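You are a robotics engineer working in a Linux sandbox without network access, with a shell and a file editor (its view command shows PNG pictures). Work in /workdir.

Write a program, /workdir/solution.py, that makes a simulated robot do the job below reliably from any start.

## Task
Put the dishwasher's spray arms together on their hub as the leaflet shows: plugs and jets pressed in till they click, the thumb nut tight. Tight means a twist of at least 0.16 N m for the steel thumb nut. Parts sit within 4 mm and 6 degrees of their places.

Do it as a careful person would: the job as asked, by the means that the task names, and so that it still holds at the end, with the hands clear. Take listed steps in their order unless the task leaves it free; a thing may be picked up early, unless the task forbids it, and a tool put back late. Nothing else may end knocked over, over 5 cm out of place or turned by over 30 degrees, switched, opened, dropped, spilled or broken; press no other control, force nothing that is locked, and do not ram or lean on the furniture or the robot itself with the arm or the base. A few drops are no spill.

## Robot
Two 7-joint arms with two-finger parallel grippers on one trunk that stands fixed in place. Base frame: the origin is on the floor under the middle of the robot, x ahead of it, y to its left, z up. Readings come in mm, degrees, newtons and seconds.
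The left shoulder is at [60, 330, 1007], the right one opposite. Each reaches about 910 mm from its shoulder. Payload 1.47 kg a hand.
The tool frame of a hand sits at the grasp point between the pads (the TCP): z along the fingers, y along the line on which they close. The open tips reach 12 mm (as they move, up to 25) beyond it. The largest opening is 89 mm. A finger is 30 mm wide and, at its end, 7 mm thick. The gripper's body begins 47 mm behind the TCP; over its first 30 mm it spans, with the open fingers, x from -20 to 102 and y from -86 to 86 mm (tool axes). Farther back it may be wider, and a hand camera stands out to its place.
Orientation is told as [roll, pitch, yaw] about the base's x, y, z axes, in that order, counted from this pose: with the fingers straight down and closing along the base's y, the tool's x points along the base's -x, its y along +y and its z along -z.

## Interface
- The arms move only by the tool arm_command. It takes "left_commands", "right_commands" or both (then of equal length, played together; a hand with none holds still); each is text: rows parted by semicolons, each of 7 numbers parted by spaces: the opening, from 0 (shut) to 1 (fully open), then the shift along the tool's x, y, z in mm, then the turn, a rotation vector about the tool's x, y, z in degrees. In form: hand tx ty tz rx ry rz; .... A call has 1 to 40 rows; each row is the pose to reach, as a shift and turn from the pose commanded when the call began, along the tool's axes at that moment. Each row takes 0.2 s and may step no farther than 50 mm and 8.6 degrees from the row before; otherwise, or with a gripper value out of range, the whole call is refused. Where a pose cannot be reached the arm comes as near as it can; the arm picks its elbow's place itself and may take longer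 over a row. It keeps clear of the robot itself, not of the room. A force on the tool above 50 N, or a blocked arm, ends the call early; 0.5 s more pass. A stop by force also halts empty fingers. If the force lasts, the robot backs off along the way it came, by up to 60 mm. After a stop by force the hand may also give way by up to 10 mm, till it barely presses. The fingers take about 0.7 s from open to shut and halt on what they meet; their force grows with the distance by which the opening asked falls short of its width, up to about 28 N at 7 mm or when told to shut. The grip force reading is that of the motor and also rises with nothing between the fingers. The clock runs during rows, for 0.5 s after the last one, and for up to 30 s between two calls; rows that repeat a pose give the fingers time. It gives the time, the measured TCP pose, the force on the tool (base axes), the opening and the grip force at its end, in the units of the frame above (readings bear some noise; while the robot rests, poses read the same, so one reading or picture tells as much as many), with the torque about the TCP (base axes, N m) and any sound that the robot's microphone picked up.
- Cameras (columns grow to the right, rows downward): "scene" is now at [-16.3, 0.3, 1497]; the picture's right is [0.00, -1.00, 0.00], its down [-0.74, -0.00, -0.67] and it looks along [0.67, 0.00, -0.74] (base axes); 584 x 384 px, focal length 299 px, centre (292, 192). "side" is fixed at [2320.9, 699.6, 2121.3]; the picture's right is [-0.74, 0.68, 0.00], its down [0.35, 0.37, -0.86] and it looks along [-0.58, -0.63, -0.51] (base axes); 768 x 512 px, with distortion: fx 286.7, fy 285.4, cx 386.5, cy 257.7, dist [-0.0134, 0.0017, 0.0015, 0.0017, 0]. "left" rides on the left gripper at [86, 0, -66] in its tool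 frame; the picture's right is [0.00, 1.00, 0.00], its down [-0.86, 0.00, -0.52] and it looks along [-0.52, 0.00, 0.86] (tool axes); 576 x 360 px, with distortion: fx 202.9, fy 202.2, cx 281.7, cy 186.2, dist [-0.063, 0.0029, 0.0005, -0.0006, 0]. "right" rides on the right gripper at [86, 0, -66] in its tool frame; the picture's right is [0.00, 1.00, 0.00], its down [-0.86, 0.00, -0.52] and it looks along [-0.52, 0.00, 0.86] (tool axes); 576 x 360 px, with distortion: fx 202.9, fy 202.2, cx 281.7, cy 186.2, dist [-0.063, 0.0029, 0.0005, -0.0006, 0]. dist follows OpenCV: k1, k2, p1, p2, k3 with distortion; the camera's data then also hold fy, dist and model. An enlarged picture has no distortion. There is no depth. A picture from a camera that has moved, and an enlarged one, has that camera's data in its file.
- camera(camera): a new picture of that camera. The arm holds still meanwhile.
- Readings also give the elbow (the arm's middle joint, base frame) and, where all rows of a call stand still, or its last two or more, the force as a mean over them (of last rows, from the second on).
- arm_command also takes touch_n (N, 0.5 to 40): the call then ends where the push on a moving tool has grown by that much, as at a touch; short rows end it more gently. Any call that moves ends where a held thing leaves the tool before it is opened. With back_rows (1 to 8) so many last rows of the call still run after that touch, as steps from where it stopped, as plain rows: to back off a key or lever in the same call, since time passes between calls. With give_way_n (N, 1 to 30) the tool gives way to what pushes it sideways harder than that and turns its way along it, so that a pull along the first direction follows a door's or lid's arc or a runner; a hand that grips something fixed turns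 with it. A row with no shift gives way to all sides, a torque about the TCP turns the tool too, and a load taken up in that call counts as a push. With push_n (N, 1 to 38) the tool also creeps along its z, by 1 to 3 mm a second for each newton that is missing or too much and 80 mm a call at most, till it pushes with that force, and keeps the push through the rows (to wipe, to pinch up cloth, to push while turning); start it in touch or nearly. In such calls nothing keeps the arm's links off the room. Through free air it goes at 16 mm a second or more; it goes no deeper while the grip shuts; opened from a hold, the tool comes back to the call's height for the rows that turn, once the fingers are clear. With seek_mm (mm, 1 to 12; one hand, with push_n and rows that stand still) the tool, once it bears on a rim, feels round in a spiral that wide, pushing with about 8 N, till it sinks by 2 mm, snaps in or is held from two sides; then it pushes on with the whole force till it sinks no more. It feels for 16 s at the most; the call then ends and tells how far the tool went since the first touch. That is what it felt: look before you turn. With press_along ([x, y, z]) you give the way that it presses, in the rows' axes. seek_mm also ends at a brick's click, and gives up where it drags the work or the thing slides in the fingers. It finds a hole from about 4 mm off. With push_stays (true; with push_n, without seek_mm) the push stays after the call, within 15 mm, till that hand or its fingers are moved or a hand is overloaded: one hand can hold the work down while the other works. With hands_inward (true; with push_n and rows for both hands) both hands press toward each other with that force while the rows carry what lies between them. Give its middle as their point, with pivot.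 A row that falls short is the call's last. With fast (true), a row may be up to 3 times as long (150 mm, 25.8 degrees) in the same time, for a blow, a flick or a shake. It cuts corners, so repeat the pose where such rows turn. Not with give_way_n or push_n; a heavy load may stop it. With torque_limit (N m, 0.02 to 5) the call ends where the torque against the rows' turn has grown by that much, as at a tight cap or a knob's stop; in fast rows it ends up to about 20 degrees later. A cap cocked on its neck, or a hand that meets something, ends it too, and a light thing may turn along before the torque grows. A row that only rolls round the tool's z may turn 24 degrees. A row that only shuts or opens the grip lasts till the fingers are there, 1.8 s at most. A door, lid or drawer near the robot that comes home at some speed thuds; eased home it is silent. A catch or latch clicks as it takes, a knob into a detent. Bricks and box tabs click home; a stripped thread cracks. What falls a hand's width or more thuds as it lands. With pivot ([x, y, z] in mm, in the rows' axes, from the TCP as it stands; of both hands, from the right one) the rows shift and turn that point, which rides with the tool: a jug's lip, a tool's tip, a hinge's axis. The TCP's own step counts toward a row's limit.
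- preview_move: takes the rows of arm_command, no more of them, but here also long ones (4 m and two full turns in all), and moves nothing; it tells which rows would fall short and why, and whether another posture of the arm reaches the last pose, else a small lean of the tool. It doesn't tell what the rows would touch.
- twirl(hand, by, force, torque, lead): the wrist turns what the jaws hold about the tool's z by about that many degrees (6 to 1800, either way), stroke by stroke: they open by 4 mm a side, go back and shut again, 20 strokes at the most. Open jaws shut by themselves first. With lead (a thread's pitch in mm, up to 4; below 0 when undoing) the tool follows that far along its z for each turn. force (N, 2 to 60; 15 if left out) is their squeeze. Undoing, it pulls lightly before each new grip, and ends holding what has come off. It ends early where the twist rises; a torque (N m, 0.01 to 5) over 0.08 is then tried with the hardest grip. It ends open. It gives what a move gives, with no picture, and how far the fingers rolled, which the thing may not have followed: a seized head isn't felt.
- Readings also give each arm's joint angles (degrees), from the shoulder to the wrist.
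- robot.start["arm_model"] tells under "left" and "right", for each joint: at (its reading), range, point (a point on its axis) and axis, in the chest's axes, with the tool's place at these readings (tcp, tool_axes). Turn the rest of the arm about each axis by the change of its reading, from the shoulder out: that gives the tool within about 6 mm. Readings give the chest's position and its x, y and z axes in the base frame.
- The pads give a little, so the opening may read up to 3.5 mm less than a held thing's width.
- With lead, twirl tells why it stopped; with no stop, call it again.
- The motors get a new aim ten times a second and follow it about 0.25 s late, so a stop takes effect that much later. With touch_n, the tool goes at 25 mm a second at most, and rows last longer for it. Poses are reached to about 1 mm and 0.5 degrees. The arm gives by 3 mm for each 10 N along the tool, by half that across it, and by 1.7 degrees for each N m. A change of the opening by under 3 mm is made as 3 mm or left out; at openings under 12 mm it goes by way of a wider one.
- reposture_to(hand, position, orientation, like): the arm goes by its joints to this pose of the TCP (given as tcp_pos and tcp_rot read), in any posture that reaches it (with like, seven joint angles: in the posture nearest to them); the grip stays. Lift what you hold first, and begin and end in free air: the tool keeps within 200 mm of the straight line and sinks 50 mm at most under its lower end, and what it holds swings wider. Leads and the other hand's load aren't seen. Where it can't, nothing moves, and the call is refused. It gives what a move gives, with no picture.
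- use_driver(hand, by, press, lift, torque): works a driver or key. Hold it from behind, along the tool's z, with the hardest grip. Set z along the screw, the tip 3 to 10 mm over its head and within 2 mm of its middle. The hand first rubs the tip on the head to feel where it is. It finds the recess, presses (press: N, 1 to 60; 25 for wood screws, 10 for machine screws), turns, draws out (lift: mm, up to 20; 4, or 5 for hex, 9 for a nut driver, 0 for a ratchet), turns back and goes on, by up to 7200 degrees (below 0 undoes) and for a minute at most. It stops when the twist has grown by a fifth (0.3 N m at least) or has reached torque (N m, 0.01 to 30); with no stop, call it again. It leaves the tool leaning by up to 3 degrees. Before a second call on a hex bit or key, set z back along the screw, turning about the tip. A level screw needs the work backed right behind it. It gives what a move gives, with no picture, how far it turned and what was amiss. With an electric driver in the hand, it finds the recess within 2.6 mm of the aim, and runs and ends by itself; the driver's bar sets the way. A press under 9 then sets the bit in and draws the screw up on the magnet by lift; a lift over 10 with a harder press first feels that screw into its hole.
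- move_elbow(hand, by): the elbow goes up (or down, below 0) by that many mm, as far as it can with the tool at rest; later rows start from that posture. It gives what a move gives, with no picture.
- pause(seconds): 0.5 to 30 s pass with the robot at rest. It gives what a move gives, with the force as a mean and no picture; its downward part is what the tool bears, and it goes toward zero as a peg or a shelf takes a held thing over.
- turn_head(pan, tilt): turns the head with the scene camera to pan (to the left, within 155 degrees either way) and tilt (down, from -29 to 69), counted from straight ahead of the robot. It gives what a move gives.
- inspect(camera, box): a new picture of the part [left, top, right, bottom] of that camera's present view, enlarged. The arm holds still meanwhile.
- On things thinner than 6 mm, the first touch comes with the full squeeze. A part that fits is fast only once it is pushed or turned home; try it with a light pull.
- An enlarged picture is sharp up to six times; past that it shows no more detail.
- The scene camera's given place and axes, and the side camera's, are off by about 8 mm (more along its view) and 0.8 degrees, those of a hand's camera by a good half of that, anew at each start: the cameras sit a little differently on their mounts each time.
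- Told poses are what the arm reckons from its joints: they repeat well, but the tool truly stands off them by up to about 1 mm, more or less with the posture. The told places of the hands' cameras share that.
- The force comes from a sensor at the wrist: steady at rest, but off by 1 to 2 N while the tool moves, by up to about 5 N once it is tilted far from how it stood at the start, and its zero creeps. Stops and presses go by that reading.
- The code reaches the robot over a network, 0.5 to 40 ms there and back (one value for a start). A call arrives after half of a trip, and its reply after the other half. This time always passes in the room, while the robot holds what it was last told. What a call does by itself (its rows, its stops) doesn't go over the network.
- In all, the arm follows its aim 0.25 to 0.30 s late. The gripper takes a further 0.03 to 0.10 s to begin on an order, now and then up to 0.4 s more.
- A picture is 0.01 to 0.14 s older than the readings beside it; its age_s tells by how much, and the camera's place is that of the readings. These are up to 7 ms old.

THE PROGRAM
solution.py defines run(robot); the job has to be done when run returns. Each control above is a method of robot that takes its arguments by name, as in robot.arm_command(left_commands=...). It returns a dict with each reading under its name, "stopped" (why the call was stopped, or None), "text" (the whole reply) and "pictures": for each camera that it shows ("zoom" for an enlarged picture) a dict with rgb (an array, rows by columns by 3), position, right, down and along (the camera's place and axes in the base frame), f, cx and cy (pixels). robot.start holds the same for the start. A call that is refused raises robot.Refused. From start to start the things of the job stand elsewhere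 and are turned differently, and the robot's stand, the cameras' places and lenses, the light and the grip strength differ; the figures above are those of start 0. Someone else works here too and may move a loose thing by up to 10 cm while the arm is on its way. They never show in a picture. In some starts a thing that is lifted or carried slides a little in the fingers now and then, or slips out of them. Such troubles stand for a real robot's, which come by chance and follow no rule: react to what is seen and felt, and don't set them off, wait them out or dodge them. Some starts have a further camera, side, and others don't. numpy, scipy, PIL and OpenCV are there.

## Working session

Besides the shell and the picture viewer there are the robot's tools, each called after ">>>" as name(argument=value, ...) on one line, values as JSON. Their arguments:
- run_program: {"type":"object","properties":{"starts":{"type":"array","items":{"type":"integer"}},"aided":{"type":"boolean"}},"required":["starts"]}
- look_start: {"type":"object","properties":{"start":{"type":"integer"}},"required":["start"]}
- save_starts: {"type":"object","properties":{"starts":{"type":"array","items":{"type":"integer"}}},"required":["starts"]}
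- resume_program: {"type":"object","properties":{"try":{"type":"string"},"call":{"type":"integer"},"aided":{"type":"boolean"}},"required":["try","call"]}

Start 0 reads:
time_s: 0.0
left_tcp_pos: [426.4, 179.9, 1024.8]
left_tcp_rot: [0.0, 0.0, 0.1]
left_ft_force: [0.0, 0.0, 0.0]
left_torque: [0.0, 0.0, 0.0]
left_gripper_width: 88.8
left_gripper_force: 0.0
left_joint angles: [39.0, -16.4, -14.8, 123.7, -4.3, 72.3, -153.8]
left_elbow: [42.0, 362.0, 1302.0]
right_tcp_pos: [438.0, -238.9, 1012.3]
right_tcp_rot: [0.0, 0.0, -0.1]
right_ft_force: [0.0, 0.0, 0.0]
right_torque: [0.0, 0.0, 0.0]
right_gripper_width: 88.8
right_gripper_force: 0.1
right_joint angles: [94.0, -46.2, -59.9, 124.0, -38.9, 85.0, -131.9]
right_elbow: [119.0, -520.1, 1228.9]
chest position: [0.2, 0.0, 1006.9]
chest axes: [[1.0, 0.0, 0.0], [0.0, 1.0, 0.0], [0.0, 0.0, 1.0]]
head pan, tilt: [0.2, 48.0]
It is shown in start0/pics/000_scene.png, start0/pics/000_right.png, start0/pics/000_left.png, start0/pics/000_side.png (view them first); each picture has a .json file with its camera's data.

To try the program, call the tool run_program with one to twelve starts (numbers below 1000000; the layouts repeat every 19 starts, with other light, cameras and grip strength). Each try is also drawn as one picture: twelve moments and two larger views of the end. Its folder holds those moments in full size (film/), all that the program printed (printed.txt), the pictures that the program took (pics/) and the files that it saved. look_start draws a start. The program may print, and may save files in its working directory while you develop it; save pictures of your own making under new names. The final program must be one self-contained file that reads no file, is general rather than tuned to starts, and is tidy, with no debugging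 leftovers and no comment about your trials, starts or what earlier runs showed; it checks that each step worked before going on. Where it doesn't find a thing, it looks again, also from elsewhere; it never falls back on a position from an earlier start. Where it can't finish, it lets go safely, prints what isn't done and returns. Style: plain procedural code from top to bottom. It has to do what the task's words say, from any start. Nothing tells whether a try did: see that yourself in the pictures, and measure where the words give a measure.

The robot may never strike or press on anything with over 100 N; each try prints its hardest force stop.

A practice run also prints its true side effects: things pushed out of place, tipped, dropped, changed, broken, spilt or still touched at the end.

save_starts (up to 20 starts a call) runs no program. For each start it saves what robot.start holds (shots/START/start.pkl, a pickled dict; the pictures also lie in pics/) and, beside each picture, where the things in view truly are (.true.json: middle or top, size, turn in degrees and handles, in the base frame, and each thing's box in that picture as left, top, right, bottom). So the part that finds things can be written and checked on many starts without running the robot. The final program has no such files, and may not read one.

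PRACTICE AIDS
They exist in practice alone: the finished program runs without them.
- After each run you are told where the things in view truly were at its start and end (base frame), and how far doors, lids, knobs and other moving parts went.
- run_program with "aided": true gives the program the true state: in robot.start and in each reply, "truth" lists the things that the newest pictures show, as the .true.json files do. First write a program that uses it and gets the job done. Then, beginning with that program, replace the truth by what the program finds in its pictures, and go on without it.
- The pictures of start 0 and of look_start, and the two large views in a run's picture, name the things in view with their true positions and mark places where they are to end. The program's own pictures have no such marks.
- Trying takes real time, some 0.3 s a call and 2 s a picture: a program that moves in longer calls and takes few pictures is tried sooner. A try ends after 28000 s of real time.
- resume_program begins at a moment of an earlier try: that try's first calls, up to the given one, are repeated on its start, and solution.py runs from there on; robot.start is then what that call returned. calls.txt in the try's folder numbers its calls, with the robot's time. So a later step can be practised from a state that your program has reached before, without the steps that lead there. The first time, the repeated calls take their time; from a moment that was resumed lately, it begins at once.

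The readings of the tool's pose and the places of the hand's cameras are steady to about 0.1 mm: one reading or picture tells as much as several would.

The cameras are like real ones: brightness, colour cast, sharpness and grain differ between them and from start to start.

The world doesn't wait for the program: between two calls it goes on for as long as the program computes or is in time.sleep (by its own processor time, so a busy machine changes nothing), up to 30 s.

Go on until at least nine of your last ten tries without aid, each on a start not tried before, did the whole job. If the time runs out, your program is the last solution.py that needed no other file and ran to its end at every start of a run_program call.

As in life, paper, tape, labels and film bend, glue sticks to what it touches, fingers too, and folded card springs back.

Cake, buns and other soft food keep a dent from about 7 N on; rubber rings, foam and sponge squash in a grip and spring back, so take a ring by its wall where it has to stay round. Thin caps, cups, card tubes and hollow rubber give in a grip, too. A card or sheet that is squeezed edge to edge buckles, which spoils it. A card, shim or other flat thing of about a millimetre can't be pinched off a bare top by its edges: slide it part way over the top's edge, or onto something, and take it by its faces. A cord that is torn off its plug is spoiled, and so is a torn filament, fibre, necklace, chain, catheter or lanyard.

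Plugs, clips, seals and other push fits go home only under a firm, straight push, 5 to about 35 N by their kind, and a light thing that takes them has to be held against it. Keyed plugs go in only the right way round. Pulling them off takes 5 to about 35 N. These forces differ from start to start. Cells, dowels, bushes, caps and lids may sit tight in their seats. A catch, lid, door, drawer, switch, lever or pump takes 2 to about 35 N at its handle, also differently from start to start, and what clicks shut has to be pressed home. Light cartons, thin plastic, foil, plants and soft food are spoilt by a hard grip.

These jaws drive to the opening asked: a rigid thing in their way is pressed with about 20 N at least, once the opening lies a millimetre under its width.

```bash
cd /workdir; ls -laR . | head -50; cat start0/pics/*.json
```

```text
.:
total 16
drwxr-xr-x  4 agent agent 4096 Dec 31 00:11 .
drwxr-xr-x 22 root  root  4096 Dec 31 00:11 ..
drwxr-xr-x  2 agent agent 4096 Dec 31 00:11 pics
drwxr-xr-x  3 agent agent 4096 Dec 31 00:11 start0

./pics:
total 8
drwxr-xr-x 2 agent agent 4096 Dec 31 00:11 .
drwxr-xr-x 4 agent agent 4096 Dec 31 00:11 ..

./start0:
total 12
drwxr-xr-x 3 agent agent 4096 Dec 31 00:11 .
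drwxr-xr-x 4 agent agent 4096 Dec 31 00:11 ..
drwxr-xr-x 2 agent agent 4096 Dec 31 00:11 pics

./start0/pics:
total 1564
drwxr-xr-x 2 agent agent   4096 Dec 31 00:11 .
drwxr-xr-x 3 agent agent   4096 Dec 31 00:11 ..
-rw-r--r-- 1 agent agent    268 Jan  1  1970 000_left.json
-rw-r--r-- 1 agent agent 315788 Jan  1  1970 000_left.png
-rw-r--r-- 1 agent agent    270 Jan  1  1970 000_right.json
-rw-r--r-- 1 agent agent 316448 Jan  1  1970 000_right.png
-rw-r--r-- 1 agent agent    191 Jan  1  1970 000_scene.json
-rw-r--r-- 1 agent agent 347263 Jan  1  1970 000_scene.png
-rw-r--r-- 1 agent agent    275 Jan  1  1970 000_side.json
-rw-r--r-- 1 agent agent 588911 Jan  1  1970 000_side.png
{"position": [340.1, 179.5, 1091.6], "right": [-0.0012, 1.0, 0.0018], "down": [0.8564, 0.0, 0.5164], "along": [0.5164, 0.0022, -0.8564], "f": 202.9, "cx": 281.7, "cy": 186.2, "fy": 202.2, "dist": [-0.063, 0.0029, 0.0005, -0.0006, 0], "model": "radial", "age_s": 0.034}{"position": [351.7, -238.6, 1077.2], "right": [0.003, 1.0, 0.0022], "down": [0.8559, -0.0038, 0.5171], "along": [0.5171, 0.0002, -0.8559], "f": 202.9, "cx": 281.7, "cy": 186.2, "fy": 202.2, "dist": [-0.063, 0.0029, 0.0005, -0.0006, 0], "model": "radial", "age_s": 0.03}{"position": [-16.3, 0.3, 1497.0], "right": [0.0033, -1.0, 0.0], "down": [-0.7436, -0.0025, -0.6686], "along": [0.6686, 0.0022, -0.7436], "f": 299.0, "cx": 292.0, "cy": 192.0, "age_s": 0.024}{"position": [2320.9, 699.6, 2121.3], "right": [-0.7352, 0.6779, 0.0], "down": [0.3454, 0.3746, -0.8605], "along": [-0.5833, -0.6326, -0.5095], "f": 286.7, "cx": 386.5, "cy": 257.7, "fy": 285.4, "dist": [-0.0134, 0.0017, 0.0015, 0.0017, 0], "model": "radial", "age_s": 0.074}
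```

View /workdir/start0/pics/000_scene.png

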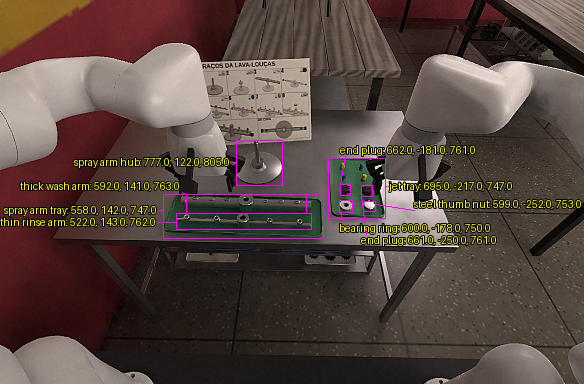

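View /workdir/start0/pics/000_right.png

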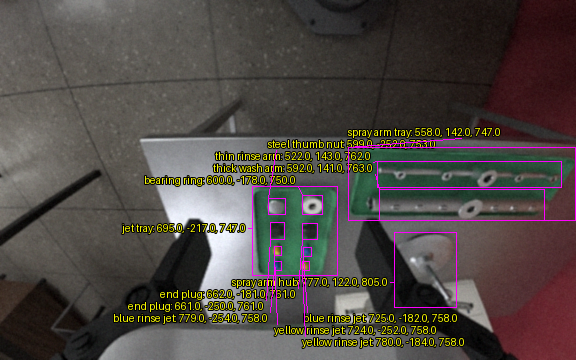

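View /workdir/start0/pics/000_left.png

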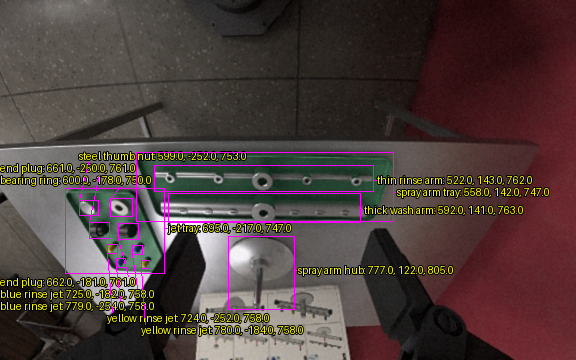

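View /workdir/start0/pics/000_side.png

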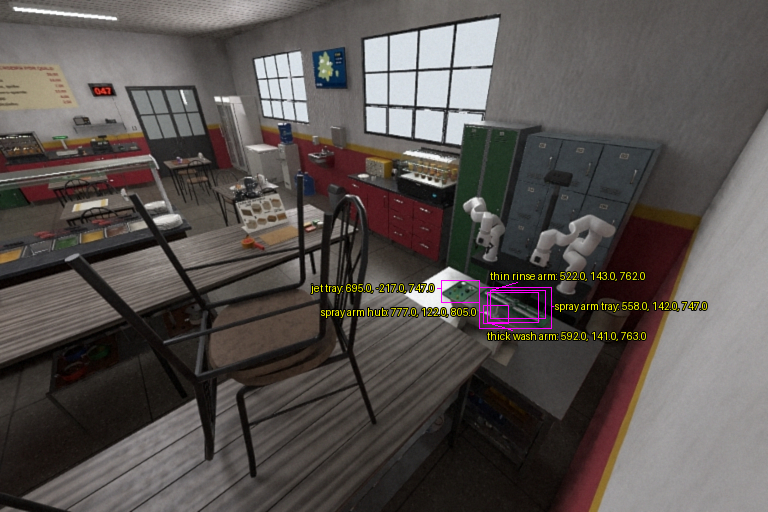

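>>> save_starts(starts=[0,1,2,3,4,5,6,7,8,9,10,11,12,13,14,15,16,17,18])

```text
shots/0: start.pkl, pics/000_scene.true.json, pics/000_right.true.json, pics/000_left.true.json, pics/000_side.true.json
shots/1: start.pkl, pics/000_scene.true.json, pics/000_right.true.json, pics/000_left.true.json, pics/000_side.true.json
shots/2: start.pkl, pics/000_scene.true.json, pics/000_right.true.json, pics/000_left.true.json, pics/000_side.true.json
shots/3: start.pkl, pics/000_scene.true.json, pics/000_right.true.json, pics/000_left.true.json, pics/000_side.true.json
shots/4: start.pkl, pics/000_scene.true.json, pics/000_right.true.json, pics/000_left.true.json, pics/000_side.true.json
shots/5: start.pkl, pics/000_scene.true.json, pics/000_right.true.json, pics/000_left.true.json, pics/000_side.true.json
shots/6: start.pkl, pics/000_scene.true.json, pics/000_right.true.json, pics/000_left.true.json, pics/000_side.true.json
shots/7: start.pkl, pics/000_scene.true.json, pics/000_right.true.json, pics/000_left.true.json
shots/8: start.pkl, pics/000_scene.true.json, pics/000_right.true.json, pics/000_left.true.json, pics/000_side.true.json
shots/9: start.pkl, pics/000_scene.true.json, pics/000_right.true.json, pics/000_left.true.json, pics/000_side.true.json
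shots/10: start.pkl, pics/000_scene.true.json, pics/000_right.true.json, pics/000_left.true.json
shots/11: start.pkl, pics/000_scene.true.json, pics/000_right.true.json, pics/000_left.true.json, pics/000_side.true.json
shots/12: start.pkl, pics/000_scene.true.json, pics/000_right.true.json, pics/000_left.true.json
shots/13: start.pkl, pics/000_scene.true.json, pics/000_right.true.json, pics/000_left.true.json
shots/14: start.pkl, pics/000_scene.true.json, pics/000_right.true.json, pics/000_left.true.json, pics/000_side.true.json
shots/15: start.pkl, pics/000_scene.true.json, pics/000_right.true.json, pics/000_left.true.json, pics/000_side.true.json
shots/16: start.pkl, pics/000_scene.true.json, pics/000_right.true.json, pics/000_left.true.json, pics/000_side.true.json
shots/17: start.pkl, pics/000_scene.true.json, pics/000_right.true.json, pics/000_left.true.json, pics/000_side.true.json
shots/18: start.pkl, pics/000_scene.true.json, pics/000_right.true.json, pics/000_left.true.json, pics/000_side.true.json
```

```bash
cd /workdir; cat > solution.py <<'EOF'
import numpy as np
def run(robot):
    s = robot.start
    print({k: v for k, v in s.items() if k not in ('pictures',)})
    r = robot.inspect(camera="scene", box=[195,50,320,145])
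    print(r['text'])
    print({k:(v if k!='rgb' else v.shape) for k,v in r['pictures']['zoom'].items()})
    r = robot.inspect(camera="scene", box=[320,150,410,225])
    r = robot.inspect(camera="scene", box=[160,135,330,245])
    r = robot.inspect(camera="left", box=[200,270,380,360])
EOF
nproc; free -g; python3 -c "import cv2, scipy, numpy; print(cv2.__version__, scipy.__version__, numpy.__version__)"; pip list 2>/dev/null
```

```text
2
               total        used        free      shared  buff/cache   available
Mem:               3           0           3           0           0           3
Swap:              0           0           0
4.12.0 1.16.1 2.3.5
```

>>> run_program(starts=[0], aided=true)

```text
start 0: the program ran to its end; ended at 0 s after 4 calls; force stops 0; side effects: none; picture: runs/002_start0/film.png
truly, at the start (base frame, mm): spray arm hub middle [777.0, 122.0, 805.0], turned -91.0 degrees; bearing ring middle [600.0, -178.0, 750.0], turned -1.0 degrees; thick wash arm middle [592.0, 141.0, 763.0], turned -91.0 degrees; thin rinse arm middle [522.0, 143.0, 762.0], turned -91.0 degrees; end plug middle [662.0, -181.0, 761.0], turned -1.0 degrees; end plug middle [661.0, -250.0, 761.0], turned 179.0 degrees; blue rinse jet middle [725.0, -182.0, 758.0], turned -1.0 degrees; blue rinse jet middle [779.0, -254.0, 758.0], turned -1.0 degrees; yellow rinse jet middle [724.0, -252.0, 758.0], turned -1.0 degrees; yellow rinse jet middle [780.0, -184.0, 758.0], turned -1.0 degrees; steel thumb nut middle [599.0, -252.0, 753.0], turned -1.0 degrees; spray arm tray middle [558.0, 142.0, 747.0], turned -91.0 degrees; jet tray middle [695.0, -217.0, 747.0], turned -91.0 degrees
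truly, at the end (base frame, mm): spray arm hub middle [777.0, 122.0, 805.0], turned -91.0 degrees; bearing ring middle [600.0, -178.0, 750.0], turned -1.0 degrees; thick wash arm middle [592.0, 141.0, 763.0], turned -91.0 degrees; thin rinse arm middle [522.0, 143.0, 762.0], turned -91.0 degrees; end plug middle [662.0, -181.0, 761.0], turned -1.0 degrees; end plug middle [661.0, -250.0, 761.0], turned 179.0 degrees; blue rinse jet middle [725.0, -182.0, 758.0], turned -1.0 degrees; blue rinse jet middle [779.0, -254.0, 758.0], turned -1.0 degrees; yellow rinse jet middle [724.0, -252.0, 758.0], turned -1.0 degrees; yellow rinse jet middle [780.0, -184.0, 758.0], turned -1.0 degrees; steel thumb nut middle [599.0, -252.0, 753.0], turned -1.0 degrees; spray arm tray middle [558.0, 142.0, 747.0], turned -91.0 degrees; jet tray middle [695.0, -217.0, 747.0], turned -91.0 degrees
'yellow rinse jet', 'centre': [724.0, -252.0, 758.0], 'size': [16.0, 16.0, 25.0], 'yaw': -1.0, 'tilt': 0, 'foot_top_z': [746.0, 771.0]}, {'name': 'yellow rinse jet', 'centre': [780.0, -184.0, 758.0], 'size': [16.0, 16.0, 25.0], 'yaw': -1.0, 'tilt': 0, 'foot_top_z': [746.0, 771.0]}, {'name': 'steel thumb nut', 'centre': [599.0, -252.0, 753.0], 'size': [34.0, 34.0, 18.0], 'yaw': -1.0, 'tilt': 0, 'foot_top_z': [744.0, 761.0]}, {'name': 'spray arm tray', 'centre': [558.0, 142.0, 747.0], 'size': [480.0, 150.0, 14.0], 'yaw': -91.0, 'tilt': 0, 'foot_top_z': [740.0, 754.0]}, {'name': 'jet tray', 'centre': [695.0, -217.0, 747.0], 'size': [170.0, 270.0, 15.0], 'yaw': -91.0, 'tilt': 0, 'foot_top_z': [740.0, 755.0]}], 'arm_model': {'left': {'at': [39.01, -16.45, -14.81, 123.73, -4.33, 72.28, -153.81], 'range': [[-175.0, 175.0], [-116.0, 118.0], [-175.0, 175.0], [-3.0, 181.0], [-175.0, 175.0], [-95.0, 178.0],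 [-175.0, 175.0]], 'point': [[60.0, 330.0, 0.0], [60.0, 330.0, 0.0], [-4.5, 382.2, 281.0], [41.8, 362.0, 295.4], [358.5, 213.3, 264.6], [358.5, 213.3, 264.6], [426.6, 179.9, 167.5]], 'axis': [[0.0, 0.0, -1.0], [0.6295, 0.777, 0.0], [0.22, -0.1782, -0.9591], [0.4181, 0.9055, -0.0724], [-0.8552, 0.4192, 0.3049], [0.4401, 0.898, -0.0004], [0.0007, 0.0002, 1.0]], 'slides': [False, False, False, False, False, False, False], 'tcp': [426.5, 179.9, 17.7], 'tool_axes': [[-1.0, -0.0014, 0.0007], [-0.0014, 1.0, -0.0002], [-0.0007, -0.0002, -1.0]]}, 'right': {'at': [94.0, -46.23, -59.94, 123.99, -38.87, 85.0, -131.94], 'range': [[-175.0, 175.0], [-116.0, 118.0], [-175.0, 175.0], [-3.0, 181.0], [-175.0, 175.0], [-95.0, 178.0], [-175.0, 175.0]], 'point': [[60.0, -330.0, 0.0], [60.0, -330.0, 0.0], [74.8, -541.1, 202.7], [118.8, -519.8, 221.7], [387.1, -295.2, 252.1], [387.1, -295.2, 252.1], [438.1, -238.8, 155.1]], 'axis': [[0.0, 0.0, 1.0], [-0.9976, -0.0698, 0.0], [0.0504, -0.7204, 0.6917], [-0.5415, 0.5622, 0.625], [0.6676, 0.7394, -0.0867], [-0.7422, 0.6702, -0.0002], [0.0004, 0.0002, -1.0]], 'slides': [False, False, False, False, False, False, False], 'tcp': [438.1, -238.8, 5.3], 'tool_axes': [[-1.0, 0.0024, -0.0004], [0.0024, 1.0, 0.0002], [0.0004, 0.0002, -1.0]]}}}
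4.04 times; it has an f, cx and cy of its own
{'position': array([-1.630e+01,  3.000e-01,  1.497e+03]), 'right': array([ 0.0033, -1.    ,  0.    ]), 'down': array([-0.7436, -0.0024, -0.6686]), 'along': array([ 0.6686,  0.0022, -0.7436]), 'f': 1208.6, 'cx': 431.5, 'cy': 574.0, 'age_s': 0.05, 'rgb': (384, 584, 3)}
```

```bash
cd /workdir; ls -R runs; cat runs/002_start0/printed.txt | cut -c1-6000; cat shots/0/pics/000_left.true.json
```

```text
runs:
002_start0

runs/002_start0:
calls.txt
film
film.png
pics
printed.txt
solution.py

runs/002_start0/film:
00_0s.png
01_0s.png
02_0s.png
03_0s.png
04_0s.png
05_0s.png
06_0s.png
07_0s.png
08_0s.png
09_0s.png
10_0s.png
11_0s.png

runs/002_start0/pics:
000_left.json
000_left.png
000_right.json
000_right.png
000_scene.json
000_scene.png
000_side.json
000_side.png
001_zoom.json
001_zoom.png
002_zoom.json
002_zoom.png
003_zoom.json
003_zoom.png
004_zoom.json
004_zoom.png
{'stopped': None, 'text': 'time_s: 0.0\nleft_tcp_pos: [426.4, 179.9, 1024.8]\nleft_tcp_rot: [0.0, 0.0, 0.1]\nleft_ft_force: [0.0, 0.0, 0.0]\nleft_torque: [0.0, 0.0, 0.0]\nleft_gripper_width: 88.8\nleft_gripper_force: 0.0\nleft_joint angles: [39.0, -16.4, -14.8, 123.7, -4.3, 72.3, -153.8]\nleft_elbow: [42.0, 362.0, 1302.0]\nright_tcp_pos: [438.0, -238.9, 1012.3]\nright_tcp_rot: [0.0, 0.0, -0.1]\nright_ft_force: [0.0, 0.0, 0.0]\nright_torque: [0.0, 0.0, 0.0]\nright_gripper_width: 88.8\nright_gripper_force: 0.1\nright_joint angles: [94.0, -46.2, -59.9, 124.0, -38.9, 85.0, -131.9]\nright_elbow: [119.0, -520.1, 1228.9]\nchest position: [0.2, 0.0, 1006.9]\nchest axes: [[1.0, 0.0, 0.0], [0.0, 1.0, 0.0], [0.0, 0.0, 1.0]]\nhead pan, tilt: [0.2, 48.0]', 'time_s': 0.0, 'left_tcp_pos': [426.4, 179.9, 1024.8], 'left_tcp_rot': [0.0, 0.0, 0.1], 'left_ft_force': [0.0, 0.0, 0.0], 'left_torque':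 [0.0, 0.0, 0.0], 'left_gripper_width': 88.8, 'left_gripper_force': 0.0, 'left_joint angles': [39.0, -16.4, -14.8, 123.7, -4.3, 72.3, -153.8], 'left_elbow': [42.0, 362.0, 1302.0], 'right_tcp_pos': [438.0, -238.9, 1012.3], 'right_tcp_rot': [0.0, 0.0, -0.1], 'right_ft_force': [0.0, 0.0, 0.0], 'right_torque': [0.0, 0.0, 0.0], 'right_gripper_width': 88.8, 'right_gripper_force': 0.1, 'right_joint angles': [94.0, -46.2, -59.9, 124.0, -38.9, 85.0, -131.9], 'right_elbow': [119.0, -520.1, 1228.9], 'chest position': [0.2, 0.0, 1006.9], 'chest axes': [[1.0, 0.0, 0.0], [0.0, 1.0, 0.0], [0.0, 0.0, 1.0]], 'head pan, tilt': [0.2, 48.0], 'truth': [{'name': 'spray arm hub', 'centre': [777.0, 122.0, 805.0], 'size': [170.0, 170.0, 129.0], 'yaw': -91.0, 'tilt': 0, 'foot_top_z': [740.0, 869.0]}, {'name': 'bearing ring', 'centre': [600.0, -178.0, 750.0], 'size': [40.0, 40.0, 12.0], 'yaw': -1.0, 'tilt': 0, 'foot_top_z': [744.0, 756.0]}, {'name': 'thick wash arm', 'centre': [592.0, 141.0, 763.0], 'size': [378.0, 48.0, 38.0], 'yaw': -91.0, 'tilt': 0, 'foot_top_z': [744.0, 782.0]}, {'name': 'thin rinse arm', 'centre': [522.0, 143.0, 762.0], 'size': [410.0, 36.0, 36.0], 'yaw': -91.0, 'tilt': 0, 'foot_top_z': [744.0, 780.0]}, {'name': 'end plug', 'centre': [662.0, -181.0, 761.0], 'size': [34.0, 34.0, 29.0], 'yaw': -1.0, 'tilt': 90, 'foot_top_z': [742.0, 780.0]}, {'name': 'end plug', 'centre': [661.0, -250.0, 761.0], 'size': [34.0, 34.0, 29.0], 'yaw': 179.0, 'tilt': 90, 'foot_top_z': [742.0, 780.0]}, {'name': 'blue rinse jet', 'centre': [725.0, -182.0, 758.0], 'size': [16.0, 16.0, 25.0], 'yaw': -1.0, 'tilt': 0, 'foot_top_z': [746.0, 771.0]}, {'name': 'blue rinse jet', 'centre': [779.0, -254.0, 758.0], 'size': [16.0, 16.0, 25.0], 'yaw': -1.0, 'tilt': 0, 'foot_top_z': [746.0, 771.0]}, {'name': 'yellow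 rinse jet', 'centre': [724.0, -252.0, 758.0], 'size': [16.0, 16.0, 25.0], 'yaw': -1.0, 'tilt': 0, 'foot_top_z': [746.0, 771.0]}, {'name': 'yellow rinse jet', 'centre': [780.0, -184.0, 758.0], 'size': [16.0, 16.0, 25.0], 'yaw': -1.0, 'tilt': 0, 'foot_top_z': [746.0, 771.0]}, {'name': 'steel thumb nut', 'centre': [599.0, -252.0, 753.0], 'size': [34.0, 34.0, 18.0], 'yaw': -1.0, 'tilt': 0, 'foot_top_z': [744.0, 761.0]}, {'name': 'spray arm tray', 'centre': [558.0, 142.0, 747.0], 'size': [480.0, 150.0, 14.0], 'yaw': -91.0, 'tilt': 0, 'foot_top_z': [740.0, 754.0]}, {'name': 'jet tray', 'centre': [695.0, -217.0, 747.0], 'size': [170.0, 270.0, 15.0], 'yaw': -91.0, 'tilt': 0, 'foot_top_z': [740.0, 755.0]}], 'arm_model': {'left': {'at': [39.01, -16.45, -14.81, 123.73, -4.33, 72.28, -153.81], 'range': [[-175.0, 175.0], [-116.0, 118.0], [-175.0, 175.0], [-3.0, 181.0], [-175.0, 175.0], [-95.0, 178.0], [-175.0, 175.0]], 'point': [[60.0, 330.0, 0.0], [60.0, 330.0, 0.0], [-4.5, 382.2, 281.0], [41.8, 362.0, 295.4], [358.5, 213.3, 264.6], [358.5, 213.3, 264.6], [426.6, 179.9, 167.5]], 'axis': [[0.0, 0.0, -1.0], [0.6295, 0.777, 0.0], [0.22, -0.1782, -0.9591], [0.4181, 0.9055, -0.0724], [-0.8552, 0.4192, 0.3049], [0.4401, 0.898, -0.0004], [0.0007, 0.0002, 1.0]], 'slides': [False, False, False, False, False, False, False], 'tcp': [426.5, 179.9, 17.7], 'tool_axes': [[-1.0, -0.0014, 0.0007], [-0.0014, 1.0, -0.0002], [-0.0007, -0.0002, -1.0]]}, 'right': {'at': [94.0, -46.23, -59.94, 123.99, -38.87, 85.0, -131.94], 'range': [[-175.0, 175.0], [-116.0, 118.0], [-175.0, 175.0], [-3.0, 181.0], [-175.0, 175.0], [-95.0, 178.0], [-175.0, 175.0]], 'point': [[60.0, -330.0, 0.0], [60.0, -330.0, 0.0], [74.8, -541.1, 202.7], [118.8, -519.8, 221.7], [387.1, -295.2, 252.1], [387.1, -295.2, 252.1], [438.1, -238.8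, 155.1]], 'axis': [[0.0, 0.0, 1.0], [-0.9976, -0.0698, 0.0], [0.0504, -0.7204, 0.6917], [-0.5415, 0.5622, 0.625], [0.6676, 0.7394, -0.0867], [-0.7422, 0.6702, -0.0002], [0.0004, 0.0002, -1.0]], 'slides': [False, False, False, False, False, False, False], 'tcp': [438.1, -238.8, 5.3], 'tool_axes': [[-1.0, 0.0024, -0.0004], [0.0024, 1.0, 0.0002], [0.0004, 0.0002, -1.0]]}}}
4.04 times; it has an f, cx and cy of its own
{'position': array([-1.630e+01,  3.000e-01,  1.497e+03]), 'right': array([ 0.0033, -1.    ,  0.    ]), 'down': array([-0.7436, -0.0024, -0.6686]), 'along': array([ 0.6686,  0.0022, -0.7436]), 'f': 1208.6, 'cx': 431.5, 'cy': 574.0, 'age_s': 0.05, 'rgb': (384, 584, 3)}
{"time_s": 0.0, "things": [{"name": "spray arm hub", "centre": [777.0, 122.0, 805.0], "size": [170.0, 170.0, 129.0], "yaw": -91.0, "tilt": 0, "foot_top_z": [740.0, 869.0], "box": [228, 236, 294, 309]}, {"name": "bearing ring", "centre": [600.0, -178.0, 750.0], "size": [40.0, 40.0, 12.0], "yaw": -1.0, "tilt": 0, "foot_top_z": [744.0, 756.0], "box": [110, 198, 132, 216]}, {"name": "thick wash arm", "centre": [592.0, 141.0, 763.0], "size": [378.0, 48.0, 38.0], "yaw": -91.0, "tilt": 0, "foot_top_z": [744.0, 782.0], "box": [168, 193, 360, 222]}, {"name": "thin rinse arm", "centre": [522.0, 143.0, 762.0], "size": [410.0, 36.0, 36.0], "yaw": -91.0, "tilt": 0, "foot_top_z": [744.0, 780.0], "box": [154, 165, 373, 191]}, {"name": "end plug", "centre": [662.0, -181.0, 761.0], "size": [34.0, 34.0, 29.0], "yaw": -1.0, "tilt": 90, "foot_top_z": [742.0, 780.0], "box": [118, 223, 138, 239]}, {"name": "end plug", "centre": [661.0, -250.0, 761.0], "size": [34.0, 34.0, 29.0], "yaw": 179.0, "tilt": 90, "foot_top_z": [742.0, 780.0], "box": [89, 222, 109, 238]}, {"name": "blue rinse jet", "centre": [725.0, -182.0, 758.0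], "size": [16.0, 16.0, 25.0], "yaw": -1.0, "tilt": 0, "foot_top_z": [746.0, 771.0], "box": [132, 245, 142, 254]}, {"name": "blue rinse jet", "centre": [779.0, -254.0, 758.0], "size": [16.0, 16.0, 25.0], "yaw": -1.0, "tilt": 0, "foot_top_z": [746.0, 771.0], "box": [116, 258, 125, 267]}, {"name": "yellow rinse jet", "centre": [724.0, -252.0, 758.0], "size": [16.0, 16.0, 25.0], "yaw": -1.0, "tilt": 0, "foot_top_z": [746.0, 771.0], "box": [107, 244, 117, 253]}, {"name": "yellow rinse jet", "centre": [780.0, -184.0, 758.0], "size": [16.0, 16.0, 25.0], "yaw": -1.0, "tilt": 0, "foot_top_z": [746.0, 771.0], "box": [141, 260, 149, 268]}, {"name": "steel thumb nut", "centre": [599.0, -252.0, 753.0], "size": [34.0, 34.0, 18.0], "yaw": -1.0, "tilt": 0, "foot_top_z": [744.0, 761.0], "box": [79, 200, 98, 215]}, {"name": "spray arm tray", "centre": [558.0, 142.0, 747.0], "size": [480.0, 150.0, 14.0], "yaw": -91.0, "tilt": 0, "foot_top_z": [740.0, 754.0], "box": [136, 152, 393, 221]}, {"name": "jet tray", "centre": [695.0, -217.0, 747.0], "size": [170.0, 270.0, 15.0], "yaw": -91.0, "tilt": 0, "foot_top_z": [740.0, 755.0], "box": [65, 188, 164, 273]}]}
```

View /workdir/runs/002_start0/pics/001_zoom.png

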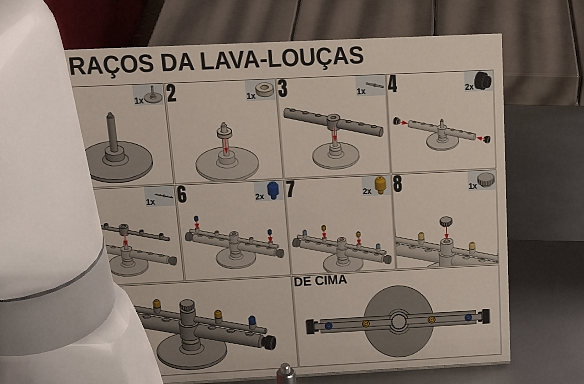

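View /workdir/runs/002_start0/pics/002_zoom.png

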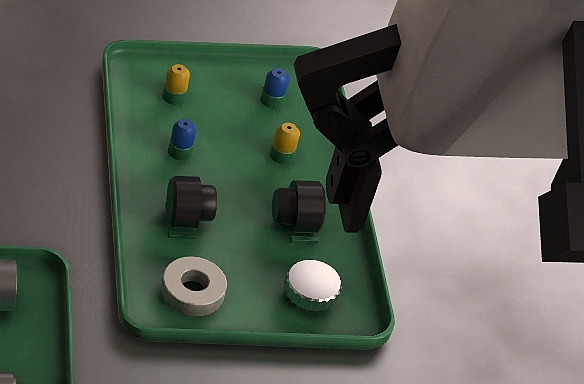

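View /workdir/runs/002_start0/pics/003_zoom.png

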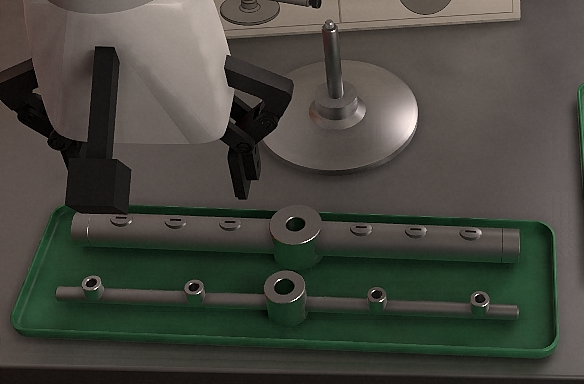

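View /workdir/runs/002_start0/pics/004_zoom.png

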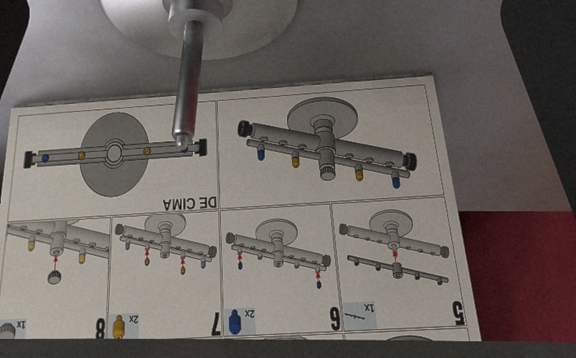

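View /workdir/runs/002_start0/film.png

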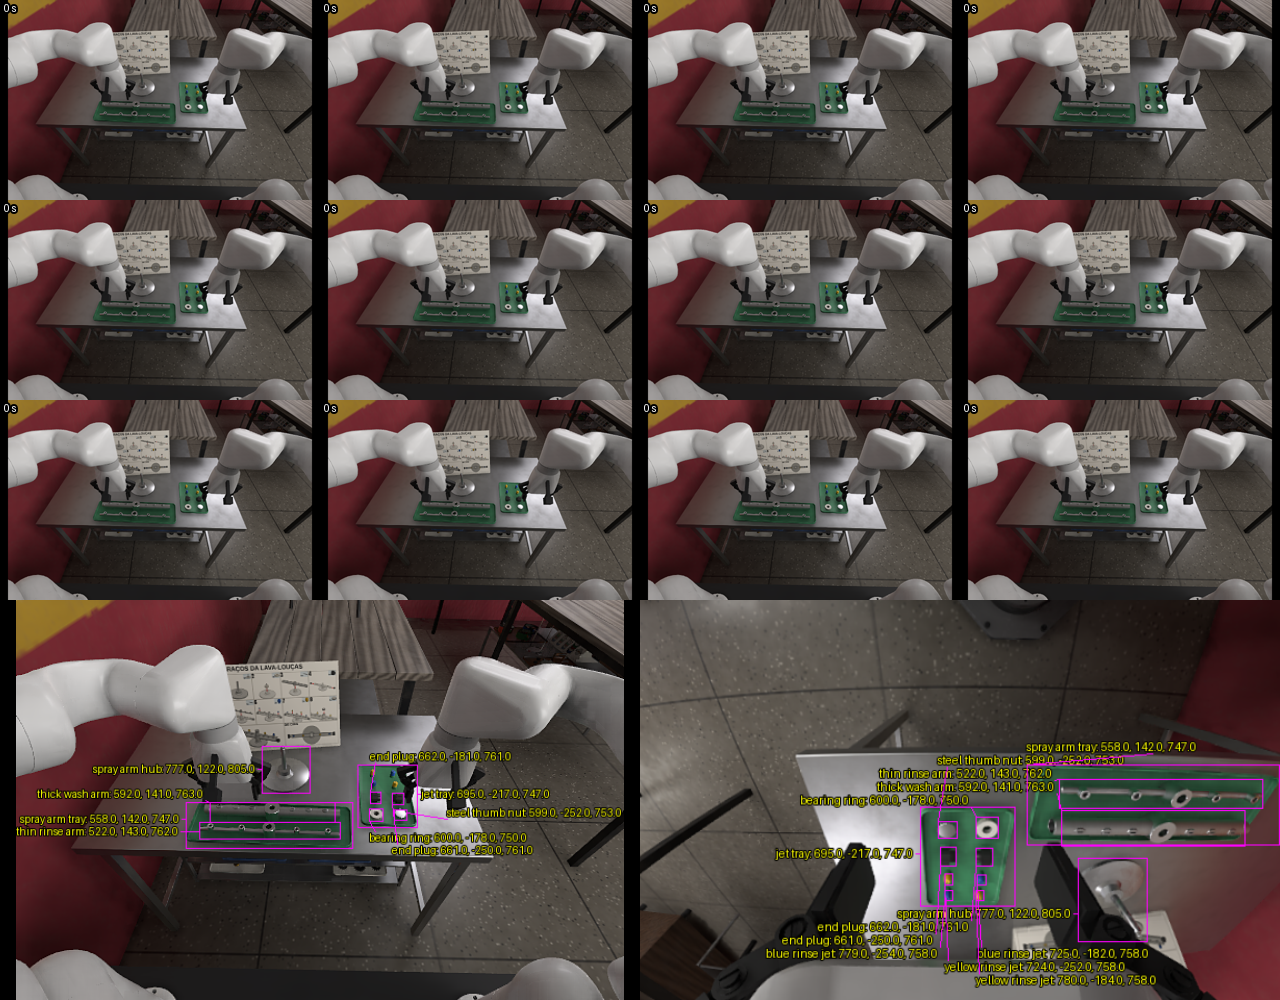

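```bash
cd /workdir; cat > /tmp/a.py <<'EOF'
import pickle, json, glob, numpy as np, cv2
ims=[]
for s in range(19):
    st=pickle.load(open(f'shots/{s}/start.pkl','rb'))
    T={}
    for f in glob.glob(f'shots/{s}/pics/*.true.json'):
        for t in json.load(open(f))['things']:
            T[(t['name'],tuple(t['centre']))]=t
    print('START',s, st['left_tcp_pos'], st['right_tcp_pos'], st['head pan, tilt'], st['chest position'], st['pictures']['scene']['f'], st['pictures']['left']['f'], st['pictures']['right']['f'], st['pictures']['scene']['position'])
    for k in sorted(T): t=T[k]; print('   ',t['name'],t['centre'],t['size'],t['yaw'],t['tilt'],t['foot_top_z'])
    ims.append(st['pictures']['scene']['rgb'])
print([i.shape for i in ims])
ims.append(ims[0]*0)
for k in range(0,20,6):
    g=(ims+[ims[-1]]*4)[k:k+6]
    cv2.imwrite(f'/tmp/sc{k//6}.png', np.vstack([np.hstack(g[i:i+2]) for i in (0,2,4)])[:,:,::-1])
EOF
python3 /tmp/a.py
```

```text
START 0 [426.4, 179.9, 1024.8] [438.0, -238.9, 1012.3] [0.2, 48.0] [0.2, 0.0, 1006.9] 299.0 202.9 202.9 [-1.630e+01  3.000e-01  1.497e+03]
    bearing ring [600.0, -178.0, 750.0] [40.0, 40.0, 12.0] -1.0 0 [744.0, 756.0]
    blue rinse jet [725.0, -182.0, 758.0] [16.0, 16.0, 25.0] -1.0 0 [746.0, 771.0]
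    blue rinse jet [779.0, -254.0, 758.0] [16.0, 16.0, 25.0] -1.0 0 [746.0, 771.0]
    end plug [661.0, -250.0, 761.0] [34.0, 34.0, 29.0] 179.0 90 [742.0, 780.0]
    end plug [662.0, -181.0, 761.0] [34.0, 34.0, 29.0] -1.0 90 [742.0, 780.0]
    jet tray [695.0, -217.0, 747.0] [170.0, 270.0, 15.0] -91.0 0 [740.0, 755.0]
    spray arm hub [777.0, 122.0, 805.0] [170.0, 170.0, 129.0] -91.0 0 [740.0, 869.0]
    spray arm tray [558.0, 142.0, 747.0] [480.0, 150.0, 14.0] -91.0 0 [740.0, 754.0]
    steel thumb nut [599.0, -252.0, 753.0] [34.0, 34.0, 18.0] -1.0 0 [744.0, 761.0]
    thick wash arm [592.0, 141.0, 763.0] [378.0, 48.0, 38.0] -91.0 0 [744.0, 782.0]
    thin rinse arm [522.0, 143.0, 762.0] [410.0, 36.0, 36.0] -91.0 0 [744.0, 780.0]
    yellow rinse jet [724.0, -252.0, 758.0] [16.0, 16.0, 25.0] -1.0 0 [746.0, 771.0]
    yellow rinse jet [780.0, -184.0, 758.0] [16.0, 16.0, 25.0] -1.0 0 [746.0, 771.0]
START 1 [383.9, 77.9, 1088.8] [415.3, -204.5, 1083.3] [-2.2, 36.0] [-0.0, -0.1, 1006.9] 235.8 202.9 202.9 [  -6.2   -3.6 1516.1]
    bearing ring [539.0, -188.0, 750.0] [40.0, 40.0, 12.0] -6.0 0 [744.0, 756.0]
    blue rinse jet [663.0, -203.0, 758.0] [16.0, 16.0, 25.0] -6.0 0 [746.0, 771.0]
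    blue rinse jet [710.0, -278.0, 758.0] [16.0, 16.0, 25.0] -6.0 0 [746.0, 771.0]
    end plug [593.0, -265.0, 761.0] [34.0, 34.0, 29.0] 174.0 90 [742.0, 780.0]
    end plug [600.0, -197.0, 761.0] [34.0, 34.0, 29.0] -6.0 90 [742.0, 780.0]
    jet tray [629.0, -235.0, 747.0] [170.0, 270.0, 15.0] -96.0 0 [740.0, 755.0]
    spray arm hub [763.0, 133.0, 805.0] [170.0, 170.0, 129.0] -91.0 0 [740.0, 869.0]
    spray arm tray [581.0, 192.0, 747.0] [480.0, 150.0, 14.0] -91.0 0 [740.0, 754.0]
    steel thumb nut [531.0, -261.0, 753.0] [34.0, 34.0, 18.0] -6.0 0 [744.0, 761.0]
    thick wash arm [615.0, 192.0, 763.0] [378.0, 48.0, 38.0] -91.0 0 [744.0, 782.0]
    thin rinse arm [545.0, 193.0, 762.0] [410.0, 36.0, 36.0] -91.0 0 [744.0, 780.0]
    yellow rinse jet [655.0, -273.0, 758.0] [16.0, 16.0, 25.0] -6.0 0 [746.0, 771.0]
    yellow rinse jet [717.0, -209.0, 758.0] [16.0, 16.0, 25.0] -6.0 0 [746.0, 771.0]
START 2 [480.3, 110.2, 989.4] [411.8, -211.2, 1068.9] [2.8, 47.4] [0.1, 0.0, 1006.9] 227.3 202.9 202.9 [ -15.7    4.2 1497.9]
    bearing ring [549.0, -192.0, 750.0] [40.0, 40.0, 12.0] 15.0 0 [744.0, 756.0]
    blue rinse jet [670.0, -161.0, 758.0] [16.0, 16.0, 25.0] 15.0 0 [746.0, 771.0]
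    blue rinse jet [741.0, -214.0, 758.0] [16.0, 16.0, 25.0] 15.0 0 [746.0, 771.0]
    end plug [609.0, -178.0, 761.0] [34.0, 34.0, 29.0] 15.0 90 [742.0, 780.0]
    end plug [627.0, -245.0, 761.0] [34.0, 34.0, 29.0] -165.0 90 [742.0, 780.0]
    jet tray [650.0, -203.0, 747.0] [170.0, 270.0, 15.0] -75.0 0 [740.0, 755.0]
    spray arm hub [770.0, 124.0, 805.0] [170.0, 170.0, 129.0] -95.0 0 [740.0, 869.0]
    spray arm tray [572.0, 227.0, 747.0] [480.0, 150.0, 14.0] -92.0 0 [740.0, 754.0]
    steel thumb nut [568.0, -263.0, 753.0] [34.0, 34.0, 18.0] 15.0 0 [744.0, 761.0]
    thick wash arm [606.0, 225.0, 763.0] [378.0, 48.0, 38.0] -92.0 0 [744.0, 782.0]
    thin rinse arm [536.0, 228.0, 762.0] [410.0, 36.0, 36.0] -92.0 0 [744.0, 780.0]
    yellow rinse jet [688.0, -228.0, 758.0] [16.0, 16.0, 25.0] 15.0 0 [746.0, 771.0]
    yellow rinse jet [723.0, -147.0, 758.0] [16.0, 16.0, 25.0] 15.0 0 [746.0, 771.0]
START 3 [427.2, 177.6, 998.9] [457.7, -659.2, 1072.6] [10.3, 46.9] [0.0, -0.1, 1006.8] 233.4 202.9 202.9 [ -16.4   15.5 1498.7]
    bearing ring [601.0, -70.0, 750.0] [40.0, 40.0, 12.0] -7.0 0 [744.0, 756.0]
    blue rinse jet [725.0, -86.0, 758.0] [16.0, 16.0, 25.0] -7.0 0 [746.0, 771.0]
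    blue rinse jet [771.0, -162.0, 758.0] [16.0, 16.0, 25.0] -7.0 0 [746.0, 771.0]
    end plug [654.0, -148.0, 761.0] [34.0, 34.0, 29.0] 173.0 90 [742.0, 780.0]
    end plug [662.0, -79.0, 761.0] [34.0, 34.0, 29.0] -7.0 90 [742.0, 780.0]
    spray arm hub [761.0, 236.0, 805.0] [170.0, 170.0, 129.0] -90.0 0 [740.0, 869.0]
    spray arm tray [572.0, 274.0, 747.0] [480.0, 150.0, 14.0] -88.0 0 [740.0, 754.0]
    steel thumb nut [592.0, -143.0, 753.0] [34.0, 34.0, 18.0] -7.0 0 [744.0, 761.0]
    thick wash arm [606.0, 275.0, 763.0] [378.0, 48.0, 38.0] -88.0 0 [744.0, 782.0]
    thin rinse arm [536.0, 273.0, 762.0] [410.0, 36.0, 36.0] -88.0 0 [744.0, 780.0]
    yellow rinse jet [717.0, -156.0, 758.0] [16.0, 16.0, 25.0] -7.0 0 [746.0, 771.0]
    yellow rinse jet [779.0, -93.0, 758.0] [16.0, 16.0, 25.0] -7.0 0 [746.0, 771.0]
START 4 [396.8, 237.9, 1086.7] [434.4, -160.3, 1015.9] [19.4, 50.7] [-0.1, -0.0, 1007.0] 267.8 202.9 202.9 [ -23.7   27.5 1493.2]
    bearing ring [526.0, -57.0, 750.0] [40.0, 40.0, 12.0] -2.0 0 [744.0, 756.0]
    blue rinse jet [651.0, -62.0, 758.0] [16.0, 16.0, 25.0] -2.0 0 [746.0, 771.0]
    blue rinse jet [704.0, -134.0, 758.0] [16.0, 16.0, 25.0] -2.0 0 [746.0, 771.0]
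    end plug [586.0, -130.0, 761.0] [34.0, 34.0, 29.0] 179.0 90 [742.0, 780.0]
    end plug [588.0, -61.0, 761.0] [34.0, 34.0, 29.0] -2.0 90 [742.0, 780.0]
    jet tray [620.0, -97.0, 747.0] [170.0, 270.0, 15.0] -92.0 0 [740.0, 755.0]
    spray arm hub [765.0, 196.0, 805.0] [170.0, 170.0, 129.0] -99.0 0 [740.0, 869.0]
    spray arm tray [563.0, 300.0, 747.0] [480.0, 150.0, 14.0] -91.0 0 [740.0, 754.0]
    steel thumb nut [524.0, -131.0, 753.0] [34.0, 34.0, 18.0] -2.0 0 [744.0, 761.0]
    thick wash arm [597.0, 299.0, 763.0] [378.0, 48.0, 38.0] -91.0 0 [744.0, 782.0]
    thin rinse arm [527.0, 301.0, 762.0] [410.0, 36.0, 36.0] -91.0 0 [744.0, 780.0]
    yellow rinse jet [649.0, -132.0, 758.0] [16.0, 16.0, 25.0] -2.0 0 [746.0, 771.0]
    yellow rinse jet [706.0, -64.0, 758.0] [16.0, 16.0, 25.0] -2.0 0 [746.0, 771.0]Traceback (most recent call last):
  File "/tmp/a.py", line 9, in <module>
    print('START',s, st['left_tcp_pos'], st['right_tcp_pos'], st['head pan, tilt'], st['chest position'], st['pictures']['scene']['f'], st['pictures']['left']['f'], st['pictures']['right']['f'], st['pictures']['scene']['position'])
                                                              ~~^^^^^^^^^^^^^^^^^^
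KeyError: 'head pan, tilt'
```

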